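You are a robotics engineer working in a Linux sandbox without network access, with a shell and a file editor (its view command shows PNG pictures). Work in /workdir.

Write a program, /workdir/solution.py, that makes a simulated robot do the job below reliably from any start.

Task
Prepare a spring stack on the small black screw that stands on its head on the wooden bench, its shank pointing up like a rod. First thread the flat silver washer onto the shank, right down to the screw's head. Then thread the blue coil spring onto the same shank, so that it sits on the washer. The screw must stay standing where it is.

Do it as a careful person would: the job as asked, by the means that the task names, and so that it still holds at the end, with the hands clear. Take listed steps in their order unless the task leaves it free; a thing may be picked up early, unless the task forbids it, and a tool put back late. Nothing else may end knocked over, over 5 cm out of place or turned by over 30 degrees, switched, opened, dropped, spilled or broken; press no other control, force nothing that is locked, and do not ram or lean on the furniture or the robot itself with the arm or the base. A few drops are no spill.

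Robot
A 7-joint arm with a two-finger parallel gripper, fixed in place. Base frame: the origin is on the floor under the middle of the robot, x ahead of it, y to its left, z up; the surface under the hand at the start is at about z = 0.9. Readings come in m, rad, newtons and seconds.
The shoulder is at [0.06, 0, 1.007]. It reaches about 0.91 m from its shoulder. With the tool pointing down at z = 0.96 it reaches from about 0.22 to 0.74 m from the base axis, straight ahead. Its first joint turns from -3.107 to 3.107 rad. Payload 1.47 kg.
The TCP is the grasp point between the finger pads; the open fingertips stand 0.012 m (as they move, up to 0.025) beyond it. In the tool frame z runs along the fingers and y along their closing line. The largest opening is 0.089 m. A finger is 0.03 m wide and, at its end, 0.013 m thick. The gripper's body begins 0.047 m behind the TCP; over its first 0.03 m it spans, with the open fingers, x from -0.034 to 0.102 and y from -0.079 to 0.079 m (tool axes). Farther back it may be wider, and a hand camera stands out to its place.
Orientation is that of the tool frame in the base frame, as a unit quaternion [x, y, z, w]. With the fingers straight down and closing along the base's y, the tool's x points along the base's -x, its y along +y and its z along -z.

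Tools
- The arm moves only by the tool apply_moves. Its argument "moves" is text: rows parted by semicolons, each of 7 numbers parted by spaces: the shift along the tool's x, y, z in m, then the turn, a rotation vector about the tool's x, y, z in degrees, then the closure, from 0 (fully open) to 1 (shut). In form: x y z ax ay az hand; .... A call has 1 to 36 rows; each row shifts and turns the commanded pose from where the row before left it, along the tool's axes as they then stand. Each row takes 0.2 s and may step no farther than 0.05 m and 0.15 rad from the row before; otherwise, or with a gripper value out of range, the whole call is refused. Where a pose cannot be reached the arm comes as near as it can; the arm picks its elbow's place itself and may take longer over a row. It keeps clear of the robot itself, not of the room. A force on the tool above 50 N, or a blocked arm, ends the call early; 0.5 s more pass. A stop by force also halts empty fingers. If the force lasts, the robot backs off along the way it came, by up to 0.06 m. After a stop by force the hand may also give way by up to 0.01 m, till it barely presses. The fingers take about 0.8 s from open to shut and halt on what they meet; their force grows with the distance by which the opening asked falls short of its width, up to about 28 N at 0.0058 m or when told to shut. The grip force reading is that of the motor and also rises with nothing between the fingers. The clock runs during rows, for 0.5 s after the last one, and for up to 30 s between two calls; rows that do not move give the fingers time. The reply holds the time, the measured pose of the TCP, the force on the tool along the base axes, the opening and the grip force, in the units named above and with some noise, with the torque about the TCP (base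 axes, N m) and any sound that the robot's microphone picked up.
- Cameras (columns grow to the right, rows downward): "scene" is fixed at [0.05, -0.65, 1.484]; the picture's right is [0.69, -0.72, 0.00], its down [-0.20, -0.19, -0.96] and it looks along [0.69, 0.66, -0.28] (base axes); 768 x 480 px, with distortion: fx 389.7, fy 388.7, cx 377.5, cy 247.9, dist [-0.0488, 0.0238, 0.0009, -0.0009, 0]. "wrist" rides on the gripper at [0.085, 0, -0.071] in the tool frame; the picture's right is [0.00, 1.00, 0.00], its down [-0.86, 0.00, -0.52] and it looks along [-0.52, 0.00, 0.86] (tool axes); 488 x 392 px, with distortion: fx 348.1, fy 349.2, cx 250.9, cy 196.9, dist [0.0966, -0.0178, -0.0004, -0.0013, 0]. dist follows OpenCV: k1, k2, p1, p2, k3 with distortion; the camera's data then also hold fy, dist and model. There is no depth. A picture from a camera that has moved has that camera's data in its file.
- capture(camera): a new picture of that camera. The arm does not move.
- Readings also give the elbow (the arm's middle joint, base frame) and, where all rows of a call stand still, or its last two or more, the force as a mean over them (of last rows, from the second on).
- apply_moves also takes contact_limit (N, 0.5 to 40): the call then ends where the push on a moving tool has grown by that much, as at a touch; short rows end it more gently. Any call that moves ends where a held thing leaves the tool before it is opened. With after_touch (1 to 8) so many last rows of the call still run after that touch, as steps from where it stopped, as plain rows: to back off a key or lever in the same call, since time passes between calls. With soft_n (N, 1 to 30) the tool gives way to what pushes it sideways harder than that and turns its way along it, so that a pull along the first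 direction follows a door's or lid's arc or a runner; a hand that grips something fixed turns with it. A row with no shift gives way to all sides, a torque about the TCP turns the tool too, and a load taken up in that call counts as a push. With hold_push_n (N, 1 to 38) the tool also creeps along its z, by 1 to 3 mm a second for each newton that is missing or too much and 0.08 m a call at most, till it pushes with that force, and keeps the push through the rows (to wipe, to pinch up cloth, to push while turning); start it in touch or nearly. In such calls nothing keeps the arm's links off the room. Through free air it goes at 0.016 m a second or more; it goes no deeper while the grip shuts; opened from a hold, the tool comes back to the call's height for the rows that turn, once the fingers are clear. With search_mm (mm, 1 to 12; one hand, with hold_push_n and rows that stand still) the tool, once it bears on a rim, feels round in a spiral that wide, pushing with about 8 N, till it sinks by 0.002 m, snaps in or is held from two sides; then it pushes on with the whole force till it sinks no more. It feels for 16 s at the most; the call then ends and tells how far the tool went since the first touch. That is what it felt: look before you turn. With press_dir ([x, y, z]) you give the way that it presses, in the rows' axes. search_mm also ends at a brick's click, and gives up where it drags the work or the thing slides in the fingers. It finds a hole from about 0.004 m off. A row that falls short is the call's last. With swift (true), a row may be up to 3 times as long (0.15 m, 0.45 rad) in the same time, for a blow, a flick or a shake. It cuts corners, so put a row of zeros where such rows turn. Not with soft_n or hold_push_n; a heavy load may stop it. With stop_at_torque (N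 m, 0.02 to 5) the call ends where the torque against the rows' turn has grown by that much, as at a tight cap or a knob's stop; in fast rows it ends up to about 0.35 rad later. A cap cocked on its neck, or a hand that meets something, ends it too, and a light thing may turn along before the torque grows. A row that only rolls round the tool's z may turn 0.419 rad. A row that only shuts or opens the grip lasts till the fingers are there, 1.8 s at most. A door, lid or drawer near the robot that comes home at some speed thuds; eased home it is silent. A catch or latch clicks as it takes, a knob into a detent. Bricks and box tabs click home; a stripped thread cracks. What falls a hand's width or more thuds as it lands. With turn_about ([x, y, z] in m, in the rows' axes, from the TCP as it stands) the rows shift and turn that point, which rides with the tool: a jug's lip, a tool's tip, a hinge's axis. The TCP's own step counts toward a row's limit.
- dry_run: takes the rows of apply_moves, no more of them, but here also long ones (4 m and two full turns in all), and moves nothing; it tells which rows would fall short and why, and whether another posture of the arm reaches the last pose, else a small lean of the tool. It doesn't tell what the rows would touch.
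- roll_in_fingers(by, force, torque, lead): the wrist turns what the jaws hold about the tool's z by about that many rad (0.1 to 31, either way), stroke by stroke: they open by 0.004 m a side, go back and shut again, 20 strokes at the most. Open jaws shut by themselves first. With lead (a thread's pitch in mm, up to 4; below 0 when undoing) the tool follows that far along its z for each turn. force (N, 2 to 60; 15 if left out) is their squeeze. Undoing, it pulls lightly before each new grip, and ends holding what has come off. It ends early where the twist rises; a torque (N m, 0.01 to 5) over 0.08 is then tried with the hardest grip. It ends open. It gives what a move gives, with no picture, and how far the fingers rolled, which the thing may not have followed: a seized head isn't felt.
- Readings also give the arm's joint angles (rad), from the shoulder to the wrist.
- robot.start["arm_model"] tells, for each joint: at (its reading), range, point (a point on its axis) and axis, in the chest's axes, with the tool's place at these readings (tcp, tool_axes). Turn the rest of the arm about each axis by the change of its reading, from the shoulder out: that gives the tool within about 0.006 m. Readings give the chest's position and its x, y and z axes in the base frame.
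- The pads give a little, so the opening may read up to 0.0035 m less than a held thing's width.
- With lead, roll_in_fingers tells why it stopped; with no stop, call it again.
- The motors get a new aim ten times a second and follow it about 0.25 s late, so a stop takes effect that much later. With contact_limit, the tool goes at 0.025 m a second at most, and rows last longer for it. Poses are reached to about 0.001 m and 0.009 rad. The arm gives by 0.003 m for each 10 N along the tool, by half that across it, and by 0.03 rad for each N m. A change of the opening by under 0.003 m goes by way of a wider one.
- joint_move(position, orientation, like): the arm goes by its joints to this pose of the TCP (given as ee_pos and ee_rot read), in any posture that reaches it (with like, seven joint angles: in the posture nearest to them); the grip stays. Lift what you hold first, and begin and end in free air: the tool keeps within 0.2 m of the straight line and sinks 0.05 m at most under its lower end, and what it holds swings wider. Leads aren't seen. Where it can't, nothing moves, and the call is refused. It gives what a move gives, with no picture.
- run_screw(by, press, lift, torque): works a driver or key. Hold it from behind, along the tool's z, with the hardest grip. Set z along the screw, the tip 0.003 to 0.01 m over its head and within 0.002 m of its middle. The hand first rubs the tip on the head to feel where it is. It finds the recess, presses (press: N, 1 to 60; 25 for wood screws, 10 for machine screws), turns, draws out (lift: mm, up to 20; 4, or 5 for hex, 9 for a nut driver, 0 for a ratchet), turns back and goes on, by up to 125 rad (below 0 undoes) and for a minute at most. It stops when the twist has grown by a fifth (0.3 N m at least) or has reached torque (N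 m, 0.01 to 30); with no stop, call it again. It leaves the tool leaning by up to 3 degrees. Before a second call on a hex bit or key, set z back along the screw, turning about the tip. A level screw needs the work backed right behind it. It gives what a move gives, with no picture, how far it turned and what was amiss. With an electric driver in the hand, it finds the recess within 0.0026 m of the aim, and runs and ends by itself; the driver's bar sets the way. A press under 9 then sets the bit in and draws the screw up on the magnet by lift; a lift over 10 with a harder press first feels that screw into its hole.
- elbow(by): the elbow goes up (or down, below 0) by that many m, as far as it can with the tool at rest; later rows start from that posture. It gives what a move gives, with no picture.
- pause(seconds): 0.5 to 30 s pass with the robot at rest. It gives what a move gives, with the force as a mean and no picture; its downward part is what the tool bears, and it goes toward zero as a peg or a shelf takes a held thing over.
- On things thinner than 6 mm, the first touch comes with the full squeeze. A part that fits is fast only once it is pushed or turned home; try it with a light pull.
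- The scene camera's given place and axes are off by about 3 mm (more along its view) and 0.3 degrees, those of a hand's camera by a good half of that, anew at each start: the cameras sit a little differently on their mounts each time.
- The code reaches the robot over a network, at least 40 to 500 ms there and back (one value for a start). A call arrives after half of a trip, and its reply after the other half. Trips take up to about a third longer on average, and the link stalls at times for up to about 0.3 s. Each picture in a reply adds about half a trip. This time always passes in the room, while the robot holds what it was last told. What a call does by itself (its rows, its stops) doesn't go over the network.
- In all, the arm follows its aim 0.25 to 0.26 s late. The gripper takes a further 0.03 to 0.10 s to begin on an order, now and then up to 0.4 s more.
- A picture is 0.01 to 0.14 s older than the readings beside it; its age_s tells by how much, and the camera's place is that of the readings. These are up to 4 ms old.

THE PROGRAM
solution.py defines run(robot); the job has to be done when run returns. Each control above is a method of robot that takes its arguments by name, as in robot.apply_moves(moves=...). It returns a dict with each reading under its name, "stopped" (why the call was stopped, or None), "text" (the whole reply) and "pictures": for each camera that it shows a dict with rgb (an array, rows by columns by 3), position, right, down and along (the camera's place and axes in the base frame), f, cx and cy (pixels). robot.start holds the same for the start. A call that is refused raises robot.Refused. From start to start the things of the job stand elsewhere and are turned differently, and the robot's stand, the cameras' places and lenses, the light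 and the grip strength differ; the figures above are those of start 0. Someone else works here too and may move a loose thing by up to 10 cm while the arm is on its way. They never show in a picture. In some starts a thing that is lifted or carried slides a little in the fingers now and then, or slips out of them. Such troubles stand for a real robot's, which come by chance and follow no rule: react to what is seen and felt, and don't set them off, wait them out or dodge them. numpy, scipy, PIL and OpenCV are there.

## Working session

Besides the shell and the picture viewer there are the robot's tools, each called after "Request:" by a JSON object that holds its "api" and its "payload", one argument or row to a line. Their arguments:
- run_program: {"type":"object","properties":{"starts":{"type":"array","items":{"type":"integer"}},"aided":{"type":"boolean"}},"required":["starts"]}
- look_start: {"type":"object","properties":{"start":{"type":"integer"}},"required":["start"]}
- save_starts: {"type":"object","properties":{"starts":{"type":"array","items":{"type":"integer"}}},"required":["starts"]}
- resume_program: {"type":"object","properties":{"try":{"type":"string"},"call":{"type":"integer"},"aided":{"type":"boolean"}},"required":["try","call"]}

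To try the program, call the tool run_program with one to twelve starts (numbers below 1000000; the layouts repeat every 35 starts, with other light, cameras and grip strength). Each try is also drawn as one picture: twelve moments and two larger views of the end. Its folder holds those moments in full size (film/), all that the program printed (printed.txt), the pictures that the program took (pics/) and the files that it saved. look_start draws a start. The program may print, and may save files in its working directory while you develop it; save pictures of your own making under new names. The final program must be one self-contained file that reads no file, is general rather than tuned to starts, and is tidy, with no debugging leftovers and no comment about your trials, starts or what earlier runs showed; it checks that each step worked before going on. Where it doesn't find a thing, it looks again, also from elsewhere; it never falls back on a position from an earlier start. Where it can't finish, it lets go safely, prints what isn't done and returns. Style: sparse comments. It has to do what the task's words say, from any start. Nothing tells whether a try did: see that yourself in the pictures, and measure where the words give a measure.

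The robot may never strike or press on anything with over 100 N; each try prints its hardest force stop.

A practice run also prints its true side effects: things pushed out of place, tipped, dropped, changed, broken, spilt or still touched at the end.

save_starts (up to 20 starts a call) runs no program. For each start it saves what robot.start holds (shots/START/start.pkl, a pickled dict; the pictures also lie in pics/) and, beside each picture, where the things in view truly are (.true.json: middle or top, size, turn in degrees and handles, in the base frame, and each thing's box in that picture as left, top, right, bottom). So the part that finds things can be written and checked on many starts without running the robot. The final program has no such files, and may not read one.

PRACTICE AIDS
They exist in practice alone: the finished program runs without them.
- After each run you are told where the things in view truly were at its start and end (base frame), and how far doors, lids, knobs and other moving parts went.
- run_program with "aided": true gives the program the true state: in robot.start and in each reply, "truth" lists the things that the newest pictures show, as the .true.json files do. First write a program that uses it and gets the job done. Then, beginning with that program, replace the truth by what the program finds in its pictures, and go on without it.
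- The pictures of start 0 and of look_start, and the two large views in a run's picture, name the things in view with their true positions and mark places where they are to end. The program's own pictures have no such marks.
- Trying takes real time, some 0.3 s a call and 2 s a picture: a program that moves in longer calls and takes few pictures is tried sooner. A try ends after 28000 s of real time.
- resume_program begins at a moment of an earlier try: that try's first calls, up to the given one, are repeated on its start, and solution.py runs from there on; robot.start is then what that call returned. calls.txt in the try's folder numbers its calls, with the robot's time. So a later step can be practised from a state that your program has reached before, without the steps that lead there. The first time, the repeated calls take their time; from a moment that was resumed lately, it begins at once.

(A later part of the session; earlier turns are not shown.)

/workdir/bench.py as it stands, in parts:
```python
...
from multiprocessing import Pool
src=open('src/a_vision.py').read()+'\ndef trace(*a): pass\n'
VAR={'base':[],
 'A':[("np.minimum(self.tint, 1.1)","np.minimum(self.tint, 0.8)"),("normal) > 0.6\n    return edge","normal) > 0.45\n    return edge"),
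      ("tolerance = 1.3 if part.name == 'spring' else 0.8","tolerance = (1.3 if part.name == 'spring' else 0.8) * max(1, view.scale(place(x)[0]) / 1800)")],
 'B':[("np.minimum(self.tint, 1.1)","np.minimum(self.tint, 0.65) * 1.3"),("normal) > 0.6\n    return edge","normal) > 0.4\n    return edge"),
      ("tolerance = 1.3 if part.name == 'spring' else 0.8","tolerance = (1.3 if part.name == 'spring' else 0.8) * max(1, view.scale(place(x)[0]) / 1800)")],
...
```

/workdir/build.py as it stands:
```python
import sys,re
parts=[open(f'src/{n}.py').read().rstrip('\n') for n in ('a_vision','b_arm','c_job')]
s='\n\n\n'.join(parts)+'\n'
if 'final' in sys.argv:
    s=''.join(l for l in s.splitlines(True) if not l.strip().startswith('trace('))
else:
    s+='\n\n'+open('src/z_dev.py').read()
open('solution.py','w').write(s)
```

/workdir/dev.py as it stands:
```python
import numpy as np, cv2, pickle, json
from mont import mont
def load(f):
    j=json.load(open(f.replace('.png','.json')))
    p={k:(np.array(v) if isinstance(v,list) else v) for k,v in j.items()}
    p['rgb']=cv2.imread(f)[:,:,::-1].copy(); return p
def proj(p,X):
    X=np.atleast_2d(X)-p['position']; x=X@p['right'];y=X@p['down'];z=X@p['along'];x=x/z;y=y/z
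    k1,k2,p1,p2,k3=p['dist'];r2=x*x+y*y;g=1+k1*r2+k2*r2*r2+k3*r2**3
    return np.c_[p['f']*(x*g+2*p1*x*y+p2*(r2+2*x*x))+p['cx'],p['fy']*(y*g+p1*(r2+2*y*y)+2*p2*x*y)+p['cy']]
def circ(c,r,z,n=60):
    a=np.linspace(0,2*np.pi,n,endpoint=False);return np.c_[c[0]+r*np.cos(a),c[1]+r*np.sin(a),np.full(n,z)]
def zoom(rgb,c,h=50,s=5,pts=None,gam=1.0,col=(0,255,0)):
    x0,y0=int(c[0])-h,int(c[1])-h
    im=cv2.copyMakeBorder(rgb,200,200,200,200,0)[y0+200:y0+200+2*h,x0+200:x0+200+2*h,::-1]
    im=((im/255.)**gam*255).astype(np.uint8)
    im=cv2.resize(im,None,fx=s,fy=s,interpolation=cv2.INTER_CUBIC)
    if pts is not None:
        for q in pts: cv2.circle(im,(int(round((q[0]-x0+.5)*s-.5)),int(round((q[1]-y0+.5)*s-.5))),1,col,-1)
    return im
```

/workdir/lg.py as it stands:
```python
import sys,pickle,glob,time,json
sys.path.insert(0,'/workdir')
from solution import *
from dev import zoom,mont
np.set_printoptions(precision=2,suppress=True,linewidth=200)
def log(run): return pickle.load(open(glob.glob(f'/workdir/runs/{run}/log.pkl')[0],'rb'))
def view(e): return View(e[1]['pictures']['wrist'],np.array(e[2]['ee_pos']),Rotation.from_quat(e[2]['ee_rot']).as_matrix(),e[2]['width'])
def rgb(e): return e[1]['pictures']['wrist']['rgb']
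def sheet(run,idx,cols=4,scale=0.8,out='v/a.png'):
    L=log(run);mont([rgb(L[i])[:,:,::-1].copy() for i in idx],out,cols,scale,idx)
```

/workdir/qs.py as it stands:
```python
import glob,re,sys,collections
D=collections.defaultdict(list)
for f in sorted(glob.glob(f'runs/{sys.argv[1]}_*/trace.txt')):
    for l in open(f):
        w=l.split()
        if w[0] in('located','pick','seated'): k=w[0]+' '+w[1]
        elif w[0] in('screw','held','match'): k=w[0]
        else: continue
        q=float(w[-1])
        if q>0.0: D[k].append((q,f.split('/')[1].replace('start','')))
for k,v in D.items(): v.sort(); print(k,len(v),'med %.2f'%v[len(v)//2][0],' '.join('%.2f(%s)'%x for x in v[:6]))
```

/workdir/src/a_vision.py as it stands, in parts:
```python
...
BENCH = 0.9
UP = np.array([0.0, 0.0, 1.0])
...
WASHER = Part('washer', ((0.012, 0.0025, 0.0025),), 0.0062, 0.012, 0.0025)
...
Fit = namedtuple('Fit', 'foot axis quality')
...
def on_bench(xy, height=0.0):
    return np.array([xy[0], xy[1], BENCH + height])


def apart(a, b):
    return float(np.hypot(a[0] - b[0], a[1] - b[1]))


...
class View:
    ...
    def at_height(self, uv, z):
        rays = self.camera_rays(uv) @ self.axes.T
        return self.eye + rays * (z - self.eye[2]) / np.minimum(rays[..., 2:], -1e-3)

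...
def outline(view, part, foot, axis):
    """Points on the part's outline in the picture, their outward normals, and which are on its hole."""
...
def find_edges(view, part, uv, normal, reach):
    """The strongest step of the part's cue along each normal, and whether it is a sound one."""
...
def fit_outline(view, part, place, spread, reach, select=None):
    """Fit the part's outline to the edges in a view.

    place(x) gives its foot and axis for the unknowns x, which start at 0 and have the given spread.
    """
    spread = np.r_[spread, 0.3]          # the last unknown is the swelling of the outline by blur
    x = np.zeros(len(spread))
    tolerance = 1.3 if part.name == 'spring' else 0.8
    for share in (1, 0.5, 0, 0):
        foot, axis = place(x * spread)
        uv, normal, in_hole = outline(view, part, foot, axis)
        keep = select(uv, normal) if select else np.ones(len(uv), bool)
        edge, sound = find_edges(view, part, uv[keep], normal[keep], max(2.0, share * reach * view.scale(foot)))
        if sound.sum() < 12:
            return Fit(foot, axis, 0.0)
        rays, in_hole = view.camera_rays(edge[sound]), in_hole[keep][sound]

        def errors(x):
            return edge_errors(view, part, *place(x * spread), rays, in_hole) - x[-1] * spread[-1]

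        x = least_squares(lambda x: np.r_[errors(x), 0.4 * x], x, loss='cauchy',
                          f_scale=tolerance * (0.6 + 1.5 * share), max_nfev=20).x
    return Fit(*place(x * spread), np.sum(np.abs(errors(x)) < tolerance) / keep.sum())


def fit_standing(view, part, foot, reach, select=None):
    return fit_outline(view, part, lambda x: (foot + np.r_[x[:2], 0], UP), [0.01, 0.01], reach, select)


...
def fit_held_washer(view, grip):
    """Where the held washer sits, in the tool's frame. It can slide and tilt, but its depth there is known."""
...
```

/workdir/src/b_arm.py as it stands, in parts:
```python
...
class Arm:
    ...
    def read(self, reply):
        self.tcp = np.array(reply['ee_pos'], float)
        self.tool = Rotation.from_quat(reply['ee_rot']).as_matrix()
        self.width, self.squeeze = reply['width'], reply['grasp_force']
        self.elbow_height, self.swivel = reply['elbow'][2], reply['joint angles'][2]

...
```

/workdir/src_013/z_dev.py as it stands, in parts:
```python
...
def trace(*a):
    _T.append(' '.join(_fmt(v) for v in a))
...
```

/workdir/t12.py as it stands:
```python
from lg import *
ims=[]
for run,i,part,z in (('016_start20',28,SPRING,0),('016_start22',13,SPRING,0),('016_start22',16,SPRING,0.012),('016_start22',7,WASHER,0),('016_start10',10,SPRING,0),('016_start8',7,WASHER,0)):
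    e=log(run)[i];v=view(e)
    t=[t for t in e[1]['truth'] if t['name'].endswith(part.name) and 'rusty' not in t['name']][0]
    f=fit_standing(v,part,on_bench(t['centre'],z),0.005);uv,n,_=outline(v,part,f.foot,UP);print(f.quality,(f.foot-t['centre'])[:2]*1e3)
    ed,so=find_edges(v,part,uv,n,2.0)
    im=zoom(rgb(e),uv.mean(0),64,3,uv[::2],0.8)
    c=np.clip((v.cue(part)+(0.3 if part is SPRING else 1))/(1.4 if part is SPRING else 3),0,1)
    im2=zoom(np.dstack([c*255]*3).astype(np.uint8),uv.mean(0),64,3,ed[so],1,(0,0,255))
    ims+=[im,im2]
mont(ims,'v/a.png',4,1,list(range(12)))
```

```bash
cd /workdir && cut -c1-260 bench1.txt
```

```text
('cap screw', 'FP') base 6 med 0.62 0.96(013/19:13) 0.70(013/15:1) 0.64(015/14:1) 0.62(016/18:1) 0.61(013/30:15) [([0.617, 0.067], 98), ([0.668, 0.513], 0), ([0.64, 0.482], 0)]
('cap screw', 'FP') A 6 med 0.62 0.96(013/19:13) 0.70(013/15:1) 0.64(015/14:1) 0.62(016/18:1) 0.61(013/30:15) [([0.617, 0.067], 98), ([0.668, 0.513], 0), ([0.64, 0.482], 0)]
('cap screw', 'FP') B 6 med 0.62 0.96(013/19:13) 0.70(013/15:1) 0.64(015/14:1) 0.62(016/18:1) 0.61(013/30:15) [([0.617, 0.067], 98), ([0.668, 0.513], 0), ([0.64, 0.482], 0)]
('cap screw', 'far') base 41 med 1.00 0.62(013/1:27) 0.62(013/1:28) 0.62(016/28:23) 0.68(016/28:24) 0.69(016/28:25) 
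('cap screw', 'far') A 41 med 1.00 0.62(013/1:27) 0.62(013/1:28) 0.62(016/28:23) 0.68(016/28:24) 0.69(016/28:25) 
('cap screw', 'far') B 41 med 1.00 0.62(013/1:27) 0.62(013/1:28) 0.62(016/28:23) 0.68(016/28:24) 0.69(016/28:25) 
('die spring', 'FP') base 4 med 0.62 0.62(013/19:15) 0.62(013/1:36) 0.62(013/1:30) 0.60(013/19:13) [([0.607, 0.13], 91), ([0.586, 0.14], 91), ([0.663, 0.019], 91)]
('die spring', 'FP') A 4 med 0.65 0.67(013/1:34) 0.67(013/1:36) 0.65(013/19:19) 0.61(013/19:15) [([0.586, 0.143], 91), ([0.585, 0.14], 91), ([0.625, 0.256], 91)]
('die spring', 'FP') B 1 med 0.62 0.62(013/19:12) [([0.553, 0.103], 91)]
('die spring', 'far') base 47 med 0.96 0.73(016/20:28) 0.82(016/10:10) 0.87(013/1:22) 0.92(013/19:24) 0.92(016/17:10) 
('die spring', 'far') A 47 med 1.00 0.88(013/1:22) 0.92(013/19:24) 0.93(013/19:54) 0.94(013/19:42) 0.94(013/19:48) 
('die spring', 'far') B 47 med 1.00 0.87(013/1:22) 0.93(013/19:24) 0.93(013/19:48) 0.94(013/19:42) 0.94(013/19:54) 
('die spring', 'near') base 105 med 0.91 0.71(016/22:13) 0.73(013/19:26) 0.74(014/15:13) 0.77(013/19:25) 0.77(013/3:18) 
('die spring', 'near') A 105 med 0.95 0.81(013/19:26) 0.83(014/15:13) 0.84(013/15:23) 0.86(013/1:23) 0.86(013/1:24) 
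('die spring', 'near') B 105 med 0.95 0.86(013/1:23) 0.87(013/1:24) 0.88(013/15:23) 0.88(013/19:55) 0.89(015/23:16) 
('die spring', 'seat') base 30 med 0.94 0.61(016/22:16) 0.77(016/30:24) 0.79(014/30:16) 0.82(014/15:16) 0.87(015/30:17) 
('die spring', 'seat') A 30 med 0.97 0.71(014/30:16) 0.73(015/30:17) 0.79(016/30:24) 0.81(016/22:16) 0.91(015/14:16) 
('die spring', 'seat') B 30 med 0.97 0.68(014/30:16) 0.71(015/30:17) 0.79(016/30:24) 0.93(015/28:17) 0.93(016/22:16) 
('washer', 'far') base 46 med 1.00 0.71(013/19:4) 0.80(014/19:4) 0.91(013/9:4) 0.91(014/9:4) 0.92(014/9:10) 
('washer', 'far') A 46 med 1.00 0.71(013/19:4) 0.80(014/19:4) 0.91(013/9:4) 0.91(014/9:4) 0.92(014/9:10) 
('washer', 'far') B 46 med 1.00 0.71(013/19:4) 0.80(014/19:4) 0.91(013/9:4) 0.91(014/9:4) 0.92(014/9:10) 
('washer', 'near') base 99 med 0.93 0.49(013/19:10) 0.56(016/22:7) 0.58(014/19:7) 0.62(014/19:6) 0.66(013/19:6) 
('washer', 'near') A 99 med 0.99 0.51(013/19:10) 0.66(014/19:6) 0.66(013/19:6) 0.66(013/19:5) 0.66(014/19:7) 
('washer', 'near') B 99 med 0.99 0.51(013/19:10) 0.66(014/19:6) 0.66(013/19:6) 0.66(013/19:5) 0.66(014/19:7) 
```

```bash
cd /workdir && python - <<'E'
import sys
sys.argv=['x','016']
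import bench
s=open('src/a_vision.py').read()
for a,b in bench.VAR['B']: s=s.replace(a,b)
s=s.replace("np.minimum(self.tint, 0.65) * 1.3","np.minimum(self.tint, 0.65) / 0.77")
open('src/a_vision.py','w').write(s)
E
python build.py; sed -i "s/for run,i,part,z in (.*/for run,i,part,z in eval(sys.argv[1]):/" t12.py; python t12.py "(('013_start19',4,WASHER,0),('013_start19',10,WASHER,0),('014_start19',6,WASHER,0),('014_start9',6,WASHER,0))"
```

```text
0.7130434782608696 [0.04 0.23]
0.49645390070921985 [ 0.41 -2.27]
0.6604938271604939 [-0.48  1.02]
0.8571428571428571 [ 0.65 -1.71]
```

View /workdir/v/a.png

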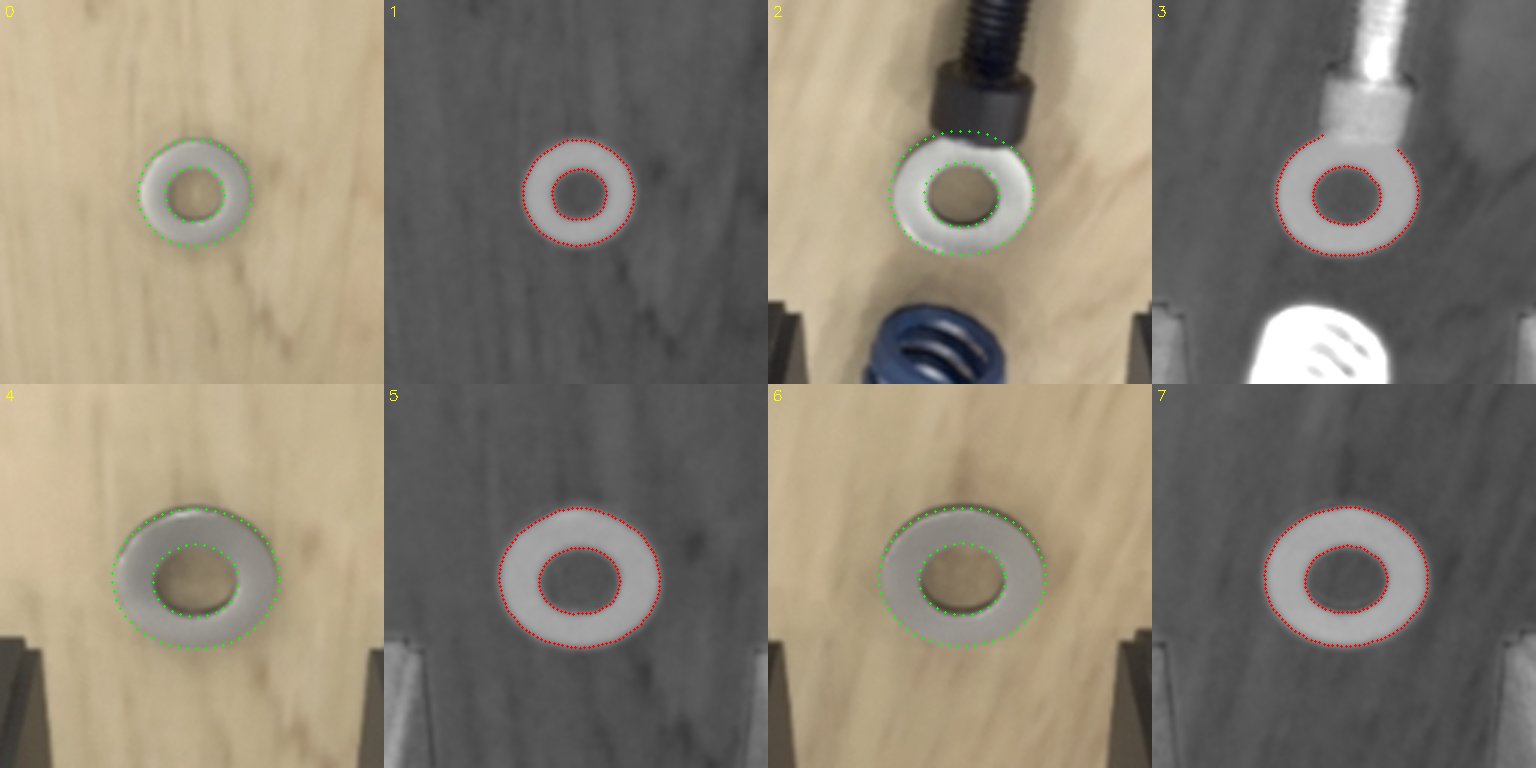

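```bash
cd /workdir && python - <<'E'
import json,glob,collections,numpy as np
C=collections.Counter()
for s in range(35):
    T={}
    for f in glob.glob(f'shots/{s}/pics/*.true.json'):
        for t in json.load(open(f)): T[t['name']]=t
    for n in ('washer','cap screw','die spring'):
        if n in T: C[n,tuple(T[n]['size']),tuple(T[n]['foot_top_z'])]+=1
print(C)
from lg import *
for run in sorted(glob.glob('runs/01[456]_*')):
    L=log(run[5:]);out=[]
    for e in L:
        if 'truth' not in e[1] or e[2]['width']<0.03: continue
        T={t['name']:t for t in e[1]['truth']}
        t=T.get('washer');p=np.array(e[2]['ee_pos'])
        if not t or t['centre'][2]>0.902 or apart(p,t['centre'])>0.02 or p[2]>1.05: continue
        v=view(e);f=fit_standing(v,WASHER,on_bench(t['centre']),0.005)
        uv,n,h=outline(v,WASHER,f.foot,UP);ed,so=find_edges(v,WASHER,uv,n,2.5)
        P=(v.at_height(ed,BENCH+0.0025)-f.foot)@v.tool;side=np.abs(P[:,1])>2*np.abs(P[:,0]);r=np.hypot(P[:,0],P[:,1])*1e3
        out.append('%.0f: %.2f %.2f'%((p[2]-0.9)*1e3,np.median(r[so&side&~h]),np.median(r[so&side&h])))
        if len(out)==3:break
    print(run[5:],' | '.join(out))
E
```

```text
Traceback (most recent call last):
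  File "<stdin>", line 6, in <module>
TypeError: string indices must be integers, not 'str'
```

```bash
cd /workdir && python - <<'E'
import json,glob,collections,numpy as np
C=collections.Counter()
for s in range(35):
    T={}
    for f in glob.glob(f'shots/{s}/pics/*.true.json'):
        for t in json.load(open(f))['things']: T[t['name']]=t
    for n in ('washer','cap screw','die spring'):
        if n in T: C[n,tuple(T[n]['size']),tuple(T[n]['foot_top_z'])]+=1
print(C)
from lg import *
for run in sorted(glob.glob('runs/01[56]_*')+['runs/014_start9','runs/014_start19']):
    L=log(run[5:]);out=[]
    for e in L:
        if 'truth' not in e[1] or e[2]['width']<0.03: continue
        T={t['name']:t for t in e[1]['truth']}
        t=T.get('washer');p=np.array(e[2]['ee_pos'])
        if not t or t['centre'][2]>0.902 or apart(p,t['centre'])>0.02 or p[2]>1.05: continue
        v=view(e);f=fit_standing(v,WASHER,on_bench(t['centre']),0.005)
        uv,n,h=outline(v,WASHER,f.foot,UP);ed,so=find_edges(v,WASHER,uv,n,2.5)
        P=(v.at_height(ed,BENCH+0.0025)-f.foot)@v.tool;side=np.abs(P[:,1])>2*np.abs(P[:,0]);r=np.hypot(P[:,0],P[:,1])*1e3
        out.append('%.0f: %.2f %.2f'%((p[2]-0.9)*1e3,np.median(r[so&side&~h]),np.median(r[so&side&h])))
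        if len(out)==3:break
    print(run[5:],' | '.join(out))
E
```

```text
Counter({('washer', (0.024, 0.024, 0.003), (0.9, 0.903)): 35, ('cap screw', (0.016, 0.016, 0.03), (0.9, 0.929)): 35, ('die spring', (0.025, 0.025, 0.038), (0.9, 0.938)): 35})
014_start19 138: 11.77 5.69 | 57: 11.54 5.77 | 37: 11.45 5.75
014_start9 140: 11.94 5.81 | 56: 11.77 5.91 | 37: 11.79 5.91
015_start1 138: 12.17 5.97 | 57: 12.31 6.19 | 37: 12.36 6.24
015_start14 141: 12.36 5.69 | 57: 12.29 5.80 | 36: 12.29 5.87
015_start16 139: 12.06 6.19 | 57: 12.08 6.30 | 38: 12.10 6.29
015_start23 139: 11.95 5.99 | 57: 12.07 6.11 | 38: 12.17 6.12
015_start27 140: 11.98 5.87 | 57: 12.01 6.07 | 37: 12.01 6.10
015_start28 140: 12.18 5.73 | 58: 12.11 5.98 | 38: 12.09 5.99
015_start30 138: 11.97 5.83 | 59: 11.91 6.07 | 38: 11.90 6.01
015_start7 141: 11.72 6.01 | 57: 11.61 6.02 | 36: 11.66 6.00
016_start10 139: 12.30 5.93 | 58: 12.40 6.09 | 38: 12.45 6.13
016_start13 58: 12.17 6.23 | 38: 12.21 6.22
016_start17 142: 11.96 6.10 | 58: 12.08 6.06 | 37: 12.05 6.10
016_start18 139: 12.16 5.80 | 59: 12.14 5.98 | 140: 12.17 5.77
016_start20 140: 11.60 6.42 | 58: 11.62 6.43 | 39: 11.69 6.41
016_start21 138: 12.06 5.95 | 57: 12.05 6.06 | 37: 12.04 6.11
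016_start22 141: 11.79 6.44 | 56: 12.04 6.52 | 37: 12.15 6.44
016_start28 139: 12.16 5.70 | 57: 12.12 5.90 | 36: 12.14 5.88
016_start30 140: 11.99 5.80 | 58: 11.88 6.02 | 38: 11.91 6.02
016_start5 141: 12.10 5.93 | 57: 12.03 6.10 | 36: 12.06 6.08
016_start6 140: 12.09 5.99 | 58: 12.15 6.14 | 38: 12.17 6.17
016_start8 138: 11.72 5.85 | 141: 11.89 5.84 | 55: 11.76 5.92
```

```bash
cd /workdir && python - <<'E'
def rep(a,b):
    global s
    assert s.count(a)==1,(s.count(a),a)
    s=s.replace(a,b)
p='src/a_vision.py'; s=open(p).read()
rep("    spread = np.r_[spread, 0.3]          # the last unknown is the swelling of the outline by blur\n","    spread = np.r_[spread, 0.3, 0.3]     # the last unknowns are the swellings of hole and outline, as by blur\n")
rep("rays, in_hole) - x[-1] * spread[-1]","rays, in_hole) - (x * spread)[-1 - in_hole]")
open(p,'w').write(s)
E
python build.py; python t12.py "(('013_start19',4,WASHER,0),('013_start19',10,WASHER,0),('014_start19',6,WASHER,0),('014_start9',6,WASHER,0))"; python - <<'E'
from lg import *
import re
for run in sorted(glob.glob('runs/01[56]_*')+['runs/014_start9','runs/014_start19']):
    L=log(run[5:]);pic=None;o=[]
    for l in open(run+'/trace.txt'):
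        if l.startswith('  pic'): pic=int(l.split()[1])
        if l.startswith('held'):
            old=np.array(eval(re.search(r'\[.*?\]',l).group(0)))/1e3
            f=fit_held_washer(view(L[pic]),Fit(np.array([round(old[0]/0.002)*0.002,0,old[2]]),np.array([0,0,-1.]),1))
            o.append('%s q %s->%.2f'%(np.round((f.foot-old)[:2]*1e3,1),l.split()[-1][:4],f.quality))
    print(run[5:],*o)
E
```

```text
1.0 [0.11 0.23]
0.8794326241134752 [ 0.14 -2.42]
0.9691358024691358 [-0.46  0.98]
1.0 [ 0.69 -1.72]
014_start19 [0.1 0. ] q 0.61->0.79
014_start9 [ 0. -0.] q 0.81->0.88
015_start1 [0. 0.] q 0.77->0.82
015_start14 [-0.  0.] q 0.85->0.90
015_start16 [-0.1 -0.1] q 0.79->0.86
015_start23 [-0.  -0.1] q 0.81->0.87
015_start27 [-0. -0.] q 0.82->0.89
015_start28 [-0.1 -0. ] q 0.58->0.68
015_start30 [-0.1 -0. ] q 0.45->0.65 [-0.   0.1] q 0.45->0.64
015_start7 [-0.1  0. ] q 0.79->0.89
016_start10 [-0.  0.] q 0.87->0.88
016_start13 [-0.1 -0. ] q 0.75->0.79
016_start17 [0. 0.] q 0.84->0.87
016_start18 [0. 0.] q 0.79->0.84 [ 0.  -0.1] q 0.83->0.87
016_start20 [-0.1 -0. ] q 0.70->0.79
016_start21 [ 0.  -0.1] q 0.79->0.85
016_start22 [-0.  -0.1] q 0.67->0.75
016_start28 [-0. -0.] q 0.56->0.60
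016_start30 [-0. -0.] q 0.59->0.61 [0. 0.] q 0.61->0.65
016_start5 [-0.  0.] q 0.70->0.79
016_start6 [-0. -0.] q 0.82->0.88
016_start8 [-0.   0.1] q 0.74->0.79
```

Request:
{"api": "run_program", "payload": {
  "starts": [105,107,109,116,117,129,130,131,134,136,138,139],
  "aided": true
}}

```text
start 105: the program ran to its end; ended at 103 s after 60 calls; force stops 0; side effects: none; picture: runs/017_start105/film.png
truly, at the start (base frame, m): washer middle [0.52, 0.284, 0.901], turned 135.0 degrees; cap screw middle [0.598, 0.148, 0.915], turned 33.0 degrees; die spring middle [0.499, 0.165, 0.919], turned 138.0 degrees; red shop rag middle [0.318, 0.346, 0.903]
truly, at the end (base frame, m): washer middle [0.598, 0.149, 0.911], turned 128.0 degrees; cap screw middle [0.598, 0.149, 0.915], turned 34.0 degrees; die spring middle [0.598, 0.149, 0.931], turned 129.0 degrees; o-ring middle [0.716, 0.207, 0.902], turned -135.0 degrees; blue parts bin middle [0.695, -0.012, 0.93], turned -45.0 degrees; cracked rusty washer middle [0.686, -0.039, 0.905], turned 35.0 degrees; inspection stamp middle [0.785, 0.389, 0.934], turned -45.0 degrees; felt oil dauber middle [0.863, 0.311, 0.943], turned -135.0 degrees; blue ink pad middle [0.7, 0.474, 0.906], turned -45.0 degrees; red shop rag middle [0.318, 0.346, 0.903]; felt oil pad middle [0.94, 0.233, 0.91], turned -135.0 degrees; green parts bin middle [0.822, -0.139, 0.93], turned -45.0 degrees; paint brush middle [0.921, 0.002, 0.908], turned -42.0 degrees
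The washer and the spring are on the screw.
t 103.3 retries 0

start 107: the program ran to its end; ended at 129 s after 73 calls; force stops 0; side effects: none; picture: runs/017_start107/film.png
truly, at the start (base frame, m): washer middle [0.566, 0.342, 0.901], turned 83.0 degrees; cap screw middle [0.555, 0.217, 0.915], turned 157.0 degrees; die spring middle [0.627, 0.298, 0.919], turned -29.0 degrees
truly, at the end (base frame, m): washer middle [0.555, 0.216, 0.911], turned 73.0 degrees; cap screw middle [0.555, 0.217, 0.915], turned 157.0 degrees; die spring middle [0.555, 0.217, 0.931], turned -33.0 degrees; o-ring middle [0.762, 0.253, 0.902], turned -135.0 degrees; blue parts bin middle [0.741, 0.034, 0.93], turned -45.0 degrees; red shop rag middle [0.354, 0.382, 0.903]; cracked rusty washer middle [0.732, 0.007, 0.905], turned 35.0 degrees; inspection stamp middle [0.82, 0.424, 0.934], turned -45.0 degrees; blue ink pad middle [0.735, 0.509, 0.906], turned -45.0 degrees; felt oil dauber middle [0.898, 0.347, 0.943], turned -135.0 degrees
The washer and the spring are on the screw.
t 129.2 retries 1

start 109: the program ran to its end; ended at 116 s after 63 calls; force stops 0; side effects: none; picture: runs/017_start109/film.png
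truly, at the start (base frame, m): washer middle [0.515, 0.294, 0.901], turned 83.0 degrees; cap screw middle [0.472, 0.219, 0.915], turned -94.0 degrees; die spring middle [0.468, 0.041, 0.919], turned 179.0 degrees; red shop rag middle [0.283, 0.382, 0.903]; blue parts bin middle [0.667, 0.031, 0.93], turned -45.0 degrees
truly, at the end (base frame, m): washer middle [0.472, 0.221, 0.911], turned 75.0 degrees; cap screw middle [0.472, 0.219, 0.915], turned -94.0 degrees; die spring middle [0.47, 0.219, 0.931], turned -162.0 degrees; o-ring middle [0.688, 0.25, 0.902], turned -135.0 degrees; red shop rag middle [0.283, 0.382, 0.903]; cracked rusty washer middle [0.677, 0.063, 0.905], turned -95.0 degrees; blue parts bin middle [0.667, 0.031, 0.93], turned -45.0 degrees; left finishing bench drawer middle [0.541, 0.158, 0.778], slid to 0.0 (shut 0.0, open 0.415); cracked rusty washer middle [0.658, 0.004, 0.905], turned 35.0 degrees; inspection stamp middle [0.749, 0.424, 0.934], turned -45.0 degrees; blue ink pad middle [0.665, 0.509, 0.906], turned -45.0 degrees; felt oil dauber middle [0.827, 0.347, 0.943], turned -135.0 degrees
truly, parts that move: left finishing bench drawer slides from 0 (shut) to 415 (open) mm: 0 at the start, 0 to 0 on the way, 0 at the end
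The washer and the spring are on the screw.
t 115.8 retries 0

start 116: the program ran to its end; ended at 104 s after 59 calls; force stops 0; side effects: none; picture: runs/017_start116/film.png
truly, at the start (base frame, m): washer middle [0.593, 0.277, 0.901], turned -17.0 degrees; cap screw middle [0.629, 0.06, 0.915], turned 84.0 degrees; die spring middle [0.52, 0.05, 0.919], turned 82.0 degrees; red shop rag middle [0.318, 0.346, 0.903]
truly, at the end (base frame, m): washer middle [0.629, 0.061, 0.911], turned -21.0 degrees; cap screw middle [0.629, 0.06, 0.915], turned 84.0 degrees; die spring middle [0.629, 0.06, 0.931], turned 81.0 degrees; o-ring middle [0.646, 0.137, 0.902], turned -135.0 degrees; cracked rusty washer middle [0.635, -0.051, 0.905], turned -95.0 degrees; blue parts bin middle [0.624, -0.083, 0.93], turned -45.0 degrees; cracked rusty washer middle [0.616, -0.11, 0.905], turned 35.0 degrees; left finishing bench drawer middle [0.577, 0.123, 0.778], slid to 0.0 (shut 0.0, open 0.415); paint brush middle [0.851, -0.068, 0.908], turned -42.0 degrees; green parts bin middle [0.752, -0.21, 0.93], turned -45.0 degrees; felt oil dauber middle [0.863, 0.311, 0.943], turned -135.0 degrees; felt oil pad middle [0.94, 0.234, 0.91], turned -135.0 degrees; inspection stamp middle [0.785, 0.389, 0.934], turned -45.0 degrees
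truly, parts that move: left finishing bench drawer slides from 0 (shut) to 415 (open) mm: 0 at the start, 0 to 0 on the way, 0 at the end
The washer and the spring are on the screw.
t 104.1 retries 0

start 117: the program ran to its end; ended at 130 s after 59 calls; force stops 0; side effects: none; picture: runs/017_start117/film.png
truly, at the start (base frame, m): washer middle [0.647, 0.199, 0.901], turned 59.0 degrees; cap screw middle [0.645, 0.118, 0.915], turned 110.0 degrees; die spring middle [0.727, 0.181, 0.919], turned -15.0 degrees; red shop rag middle [0.354, 0.311, 0.903]
truly, at the end (base frame, m): cap screw middle [0.645, 0.118, 0.915], turned 110.0 degrees; die spring middle [0.645, 0.118, 0.931], turned -15.0 degrees; blue parts bin middle [0.771, -0.006, 0.93], turned -45.0 degrees; o-ring middle [0.793, 0.213, 0.902], turned -135.0 degrees; inspection stamp middle [0.82, 0.354, 0.934], turned -45.0 degrees; felt oil dauber middle [0.898, 0.276, 0.943], turned -135.0 degrees; blue ink pad middle [0.735, 0.439, 0.906], turned -45.0 degrees; felt oil pad middle [0.976, 0.198, 0.91], turned -135.0 degrees; green parts bin middle [0.899, -0.133, 0.93], turned -45.0 degrees; red shop rag middle [0.354, 0.311, 0.903]; paint brush middle [0.998, 0.008, 0.908], turned -42.0 degrees
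The washer and the spring are on the screw.
t 130.1 retries 0

start 129: the program ran to its end; ended at 108 s after 62 calls; force stops 0; side effects: none; picture: runs/017_start129/film.png
truly, at the start (base frame, m): washer middle [0.581, 0.12, 0.901], turned 91.0 degrees; cap screw middle [0.618, -0.006, 0.915], turned 115.0 degrees; die spring middle [0.528, 0.05, 0.919], turned 131.0 degrees; blue parts bin middle [0.699, -0.133, 0.93], turned -45.0 degrees; cracked rusty washer middle [0.69, -0.16, 0.905], turned 35.0 degrees; cracked rusty washer middle [0.709, -0.101, 0.905], turned -95.0 degrees; o-ring middle [0.72, 0.086, 0.902], turned -135.0 degrees
truly, at the end (base frame, m): washer middle [0.618, -0.006, 0.911], turned 81.0 degrees; cap screw middle [0.618, -0.006, 0.915], turned 115.0 degrees; die spring middle [0.618, -0.004, 0.931], turned 123.0 degrees; cracked rusty washer middle [0.709, -0.101, 0.905], turned -95.0 degrees; blue parts bin middle [0.699, -0.133, 0.93], turned -45.0 degrees; o-ring middle [0.72, 0.086, 0.902], turned -135.0 degrees; cracked rusty washer middle [0.69, -0.16, 0.905], turned 35.0 degrees; left finishing bench drawer middle [0.541, 0.088, 0.778], slid to 0.0 (shut 0.0, open 0.415); green parts bin middle [0.826, -0.26, 0.93], turned -45.0 degrees; paint brush middle [0.925, -0.119, 0.908], turned -42.0 degrees; felt oil pad middle [0.905, 0.198, 0.91], turned -135.0 degrees; inspection stamp middle [0.749, 0.354, 0.934], turned -45.0 degrees
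truly, parts that move: left finishing bench drawer slides from 0 (shut) to 415 (open) mm: 0 at the start, 0 to 0 on the way, 0 at the end
The washer and the spring are on the screw.
t 108.2 retries 0

start 130: the program ran to its end; ended at 140 s after 68 calls; force stops 0; side effects: none; picture: runs/017_start130/film.png
truly, at the start (base frame, m): washer middle [0.583, 0.174, 0.901], turned -102.0 degrees; cap screw middle [0.641, 0.071, 0.915], turned 17.0 degrees; die spring middle [0.35, 0.17, 0.919], turned -49.0 degrees; red shop rag middle [0.354, 0.382, 0.903]
truly, at the end (base frame, m): washer middle [0.641, 0.07, 0.911], turned -110.0 degrees; cap screw middle [0.641, 0.071, 0.915], turned 17.0 degrees; die spring middle [0.641, 0.071, 0.931], turned -49.0 degrees; cracked rusty washer middle [0.669, -0.017, 0.905], turned -95.0 degrees; blue parts bin middle [0.658, -0.049, 0.93], turned -45.0 degrees; o-ring middle [0.68, 0.17, 0.902], turned -135.0 degrees; cracked rusty washer middle [0.65, -0.076, 0.905], turned 35.0 degrees; left finishing bench drawer middle [0.612, 0.158, 0.778], slid to 0.0 (shut 0.0, open 0.415); paint brush middle [0.885, -0.035, 0.908], turned -42.0 degrees; green parts bin middle [0.786, -0.176, 0.93], turned -45.0 degrees; felt oil dauber middle [0.898, 0.346, 0.943], turned -135.0 degrees; felt oil pad middle [0.976, 0.269, 0.91], turned -135.0 degrees
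truly, parts that move: left finishing bench drawer slides from 0 (shut) to 415 (open) mm: 0 at the start, 0 to 0 on the way, 0 at the end
The washer and the spring are on the screw.
t 139.5 retries 0

start 131: the program ran to its end; ended at 134 s after 74 calls; force stops 0; side effects: none; picture: runs/017_start131/film.png
truly, at the start (base frame, m): washer middle [0.582, 0.161, 0.901], turned 36.0 degrees; cap screw middle [0.585, 0.023, 0.915], turned 141.0 degrees; die spring middle [0.482, 0.069, 0.919], turned 135.0 degrees; red shop rag middle [0.318, 0.276, 0.903]
truly, at the end (base frame, m): washer middle [0.585, 0.022, 0.911], turned 28.0 degrees; cap screw middle [0.586, 0.023, 0.915], turned 141.0 degrees; die spring middle [0.585, 0.023, 0.931], turned 125.0 degrees; o-ring middle [0.715, 0.091, 0.902], turned -135.0 degrees; cracked rusty washer middle [0.704, -0.096, 0.905], turned -95.0 degrees; blue parts bin middle [0.694, -0.128, 0.93], turned -45.0 degrees; cracked rusty washer middle [0.685, -0.155, 0.905], turned 35.0 degrees; felt oil dauber middle [0.863, 0.241, 0.943], turned -135.0 degrees; inspection stamp middle [0.785, 0.318, 0.934], turned -45.0 degrees; green parts bin middle [0.821, -0.255, 0.93], turned -45.0 degrees; paint brush middle [0.92, -0.114, 0.908], turned -42.0 degrees; red shop rag middle [0.318, 0.276, 0.903]; felt oil pad middle [0.94, 0.163, 0.91], turned -135.0 degrees; blue ink pad middle [0.7, 0.403, 0.906], turned -45.0 degrees
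The washer and the spring are on the screw.
t 133.8 retries 1

start 134: the program ran to its end; ended at 110 s after 60 calls; force stops 0; side effects: none; picture: runs/017_start134/film.png
truly, at the start (base frame, m): washer middle [0.456, 0.292, 0.901], turned -140.0 degrees; cap screw middle [0.484, 0.209, 0.915], turned -128.0 degrees; die spring middle [0.329, 0.04, 0.919], turned 49.0 degrees; cracked rusty washer middle [0.637, -0.018, 0.905], turned 35.0 degrees; blue parts bin middle [0.646, 0.009, 0.93], turned -45.0 degrees
truly, at the end (base frame, m): washer middle [0.484, 0.208, 0.911], turned -162.0 degrees; cap screw middle [0.484, 0.209, 0.915], turned -130.0 degrees; die spring middle [0.484, 0.208, 0.931], turned 67.0 degrees; o-ring middle [0.667, 0.228, 0.902], turned -135.0 degrees; blue parts bin middle [0.646, 0.009, 0.93], turned -45.0 degrees; red shop rag middle [0.248, 0.346, 0.903]; cracked rusty washer middle [0.637, -0.018, 0.905], turned 35.0 degrees; inspection stamp middle [0.714, 0.389, 0.934], turned -45.0 degrees; blue ink pad middle [0.629, 0.474, 0.906], turned -45.0 degrees; felt oil dauber middle [0.792, 0.311, 0.943], turned -135.0 degrees; felt oil pad middle [0.87, 0.233, 0.91], turned -135.0 degrees; route card middle [0.474, 0.601, 0.901], turned -41.0 degrees
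truly, parts that move: left finishing bench drawer slides from 0 (shut) to 415 (open) mm: 0 at the start, 0 to 0 on the way, 0 at the end
The washer and the spring are on the screw.
t 109.8 retries 0

start 136: the program ran to its end; ended at 103 s after 59 calls; force stops 0; side effects: none; picture: runs/017_start136/film.png
truly, at the start (base frame, m): washer middle [0.583, 0.346, 0.901], turned 40.0 degrees; cap screw middle [0.575, 0.231, 0.915], turned -153.0 degrees; die spring middle [0.581, 0.171, 0.919], turned 63.0 degrees; red shop rag middle [0.283, 0.311, 0.903]
truly, at the end (base frame, m): washer middle [0.575, 0.231, 0.911], turned 31.0 degrees; cap screw middle [0.575, 0.231, 0.915], turned -153.0 degrees; die spring middle [0.575, 0.231, 0.931], turned 72.0 degrees; o-ring middle [0.716, 0.206, 0.902], turned -135.0 degrees; inspection stamp middle [0.75, 0.354, 0.934], turned -45.0 degrees; blue ink pad middle [0.665, 0.438, 0.906], turned -45.0 degrees; felt oil dauber middle [0.827, 0.276, 0.943], turned -135.0 degrees; cracked rusty washer middle [0.705, 0.019, 0.905], turned -95.0 degrees; blue parts bin middle [0.694, -0.013, 0.93], turned -45.0 degrees; left finishing bench drawer middle [0.541, 0.087, 0.778], slid to 0.0 (shut 0.0, open 0.415); cracked rusty washer middle [0.686, -0.04, 0.905], turned 35.0 degrees; red shop rag middle [0.283, 0.311, 0.903]; felt oil pad middle [0.905, 0.198, 0.91], turned -135.0 degrees; route card middle [0.509, 0.566, 0.901], turned -41.0 degrees
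truly, parts that move: left finishing bench drawer slides from 0 (shut) to 415 (open) mm: 0 at the start, 0 to 0 on the way, 0 at the end
The washer and the spring are on the screw.
t 103.1 retries 0

start 138: the program ran to its end; ended at 124 s after 60 calls; force stops 0; side effects: none; picture: runs/017_start138/film.png
truly, at the start (base frame, m): washer middle [0.605, 0.296, 0.901], turned -23.0 degrees; cap screw middle [0.583, 0.118, 0.915], turned -161.0 degrees; die spring middle [0.36, 0.022, 0.919], turned 48.0 degrees; red shop rag middle [0.283, 0.311, 0.903]; route card middle [0.509, 0.566, 0.901], turned -41.0 degrees
truly, at the end (base frame, m): washer middle [0.583, 0.118, 0.911], turned -38.0 degrees; cap screw middle [0.583, 0.118, 0.915], turned -161.0 degrees; die spring middle [0.583, 0.117, 0.931], turned 57.0 degrees; o-ring middle [0.688, 0.118, 0.902], turned -135.0 degrees; cracked rusty washer middle [0.677, -0.069, 0.905], turned -95.0 degrees; blue parts bin middle [0.667, -0.101, 0.93], turned -45.0 degrees; left finishing bench drawer middle [0.541, 0.088, 0.778], slid to 0.0 (shut 0.0, open 0.415); cracked rusty washer middle [0.658, -0.128, 0.905], turned 35.0 degrees; inspection stamp middle [0.749, 0.354, 0.934], turned -45.0 degrees; felt oil dauber middle [0.827, 0.276, 0.943], turned -135.0 degrees; blue ink pad middle [0.665, 0.439, 0.906], turned -45.0 degrees; felt oil pad middle [0.905, 0.198, 0.91], turned -135.0 degrees; red shop rag middle [0.283, 0.311, 0.903]; paint brush middle [0.893, -0.087, 0.908], turned -42.0 degrees; green parts bin middle [0.794, -0.228, 0.93], turned -45.0 degrees
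truly, parts that move: left finishing bench drawer slides from 0 (shut) to 415 (open) mm: 0 at the start, 0 to 0 on the way, 0 at the end
The washer and the spring are on the screw.
t 123.8 retries 0

start 139: the program ran to its end; ended at 132 s after 59 calls; force stops 0; side effects: none; picture: runs/017_start139/film.png
truly, at the start (base frame, m): washer middle [0.662, 0.325, 0.901], turned -91.0 degrees; cap screw middle [0.566, 0.113, 0.915], turned -6.0 degrees; die spring middle [0.544, 0.065, 0.919], turned 77.0 degrees; red shop rag middle [0.354, 0.311, 0.903]
truly, at the end (base frame, m): washer middle [0.565, 0.113, 0.911], turned -110.0 degrees; cap screw middle [0.566, 0.113, 0.915], turned -6.0 degrees; die spring middle [0.564, 0.113, 0.931], turned 68.0 degrees; o-ring middle [0.686, 0.191, 0.902], turned -135.0 degrees; cracked rusty washer middle [0.675, 0.004, 0.905], turned -95.0 degrees; blue parts bin middle [0.665, -0.028, 0.93], turned -45.0 degrees; cracked rusty washer middle [0.656, -0.055, 0.905], turned 35.0 degrees; red shop rag middle [0.354, 0.311, 0.903]; green parts bin middle [0.792, -0.155, 0.93], turned -45.0 degrees; paint brush middle [0.891, -0.014, 0.908], turned -42.0 degrees
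The washer and the spring are on the screw.
t 131.6 retries 0
```

```bash
cd /workdir && python qs.py 017; grep -c '^seat \[' runs/017*/trace.txt | tr '\n' ' '; grep -l 'SWIVEL\|ELBOW' runs/01[5-7]*/trace.txt; cp solution.py dev_017.py
```

```text
located screw 12 med 1.00 0.97(017_130) 0.97(017_139) 0.99(017_116) 1.00(017_105) 1.00(017_107) 1.00(017_109)
located washer 14 med 1.00 0.97(017_109) 0.97(017_117) 1.00(017_105) 1.00(017_107) 1.00(017_107) 1.00(017_116)
screw 26 med 0.98 0.86(017_130) 0.91(017_107) 0.91(017_117) 0.91(017_138) 0.93(017_134) 0.93(017_131)
pick washer 24 med 0.99 0.88(017_105) 0.89(017_139) 0.91(017_105) 0.92(017_139) 0.94(017_117) 0.94(017_109)
held 12 med 0.85 0.60(017_130) 0.79(017_109) 0.79(017_117) 0.81(017_105) 0.83(017_116) 0.85(017_131)
seated washer 12 med 0.99 0.80(017_139) 0.82(017_129) 0.85(017_130) 0.94(017_117) 0.94(017_131) 0.94(017_138)
located spring 12 med 1.00 0.95(017_107) 0.96(017_136) 0.97(017_130) 0.99(017_139) 1.00(017_105) 1.00(017_109)
pick spring 24 med 1.00 0.91(017_130) 0.94(017_107) 0.95(017_130) 0.95(017_136) 0.95(017_131) 0.95(017_136)
match 12 med 0.81 0.50(017_105) 0.54(017_130) 0.69(017_134) 0.74(017_109) 0.75(017_131) 0.77(017_139)
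seated spring 12 med 1.00 0.70(017_130) 0.89(017_116) 0.92(017_136) 0.94(017_107) 0.97(017_131) 1.00(017_105)
runs/017_start105/trace.txt:2 runs/017_start107/trace.txt:2 runs/017_start109/trace.txt:2 runs/017_start116/trace.txt:2 runs/017_start117/trace.txt:2 runs/017_start129/trace.txt:2 runs/017_start130/trace.txt:2 runs/017_start131/trace.txt:2 runs/017_start134/trace.txt:2 runs/017_start136/trace.txt:2 runs/017_start138/trace.txt:2 runs/017_start139/trace.txt:2 runs/016_start22/trace.txt
```

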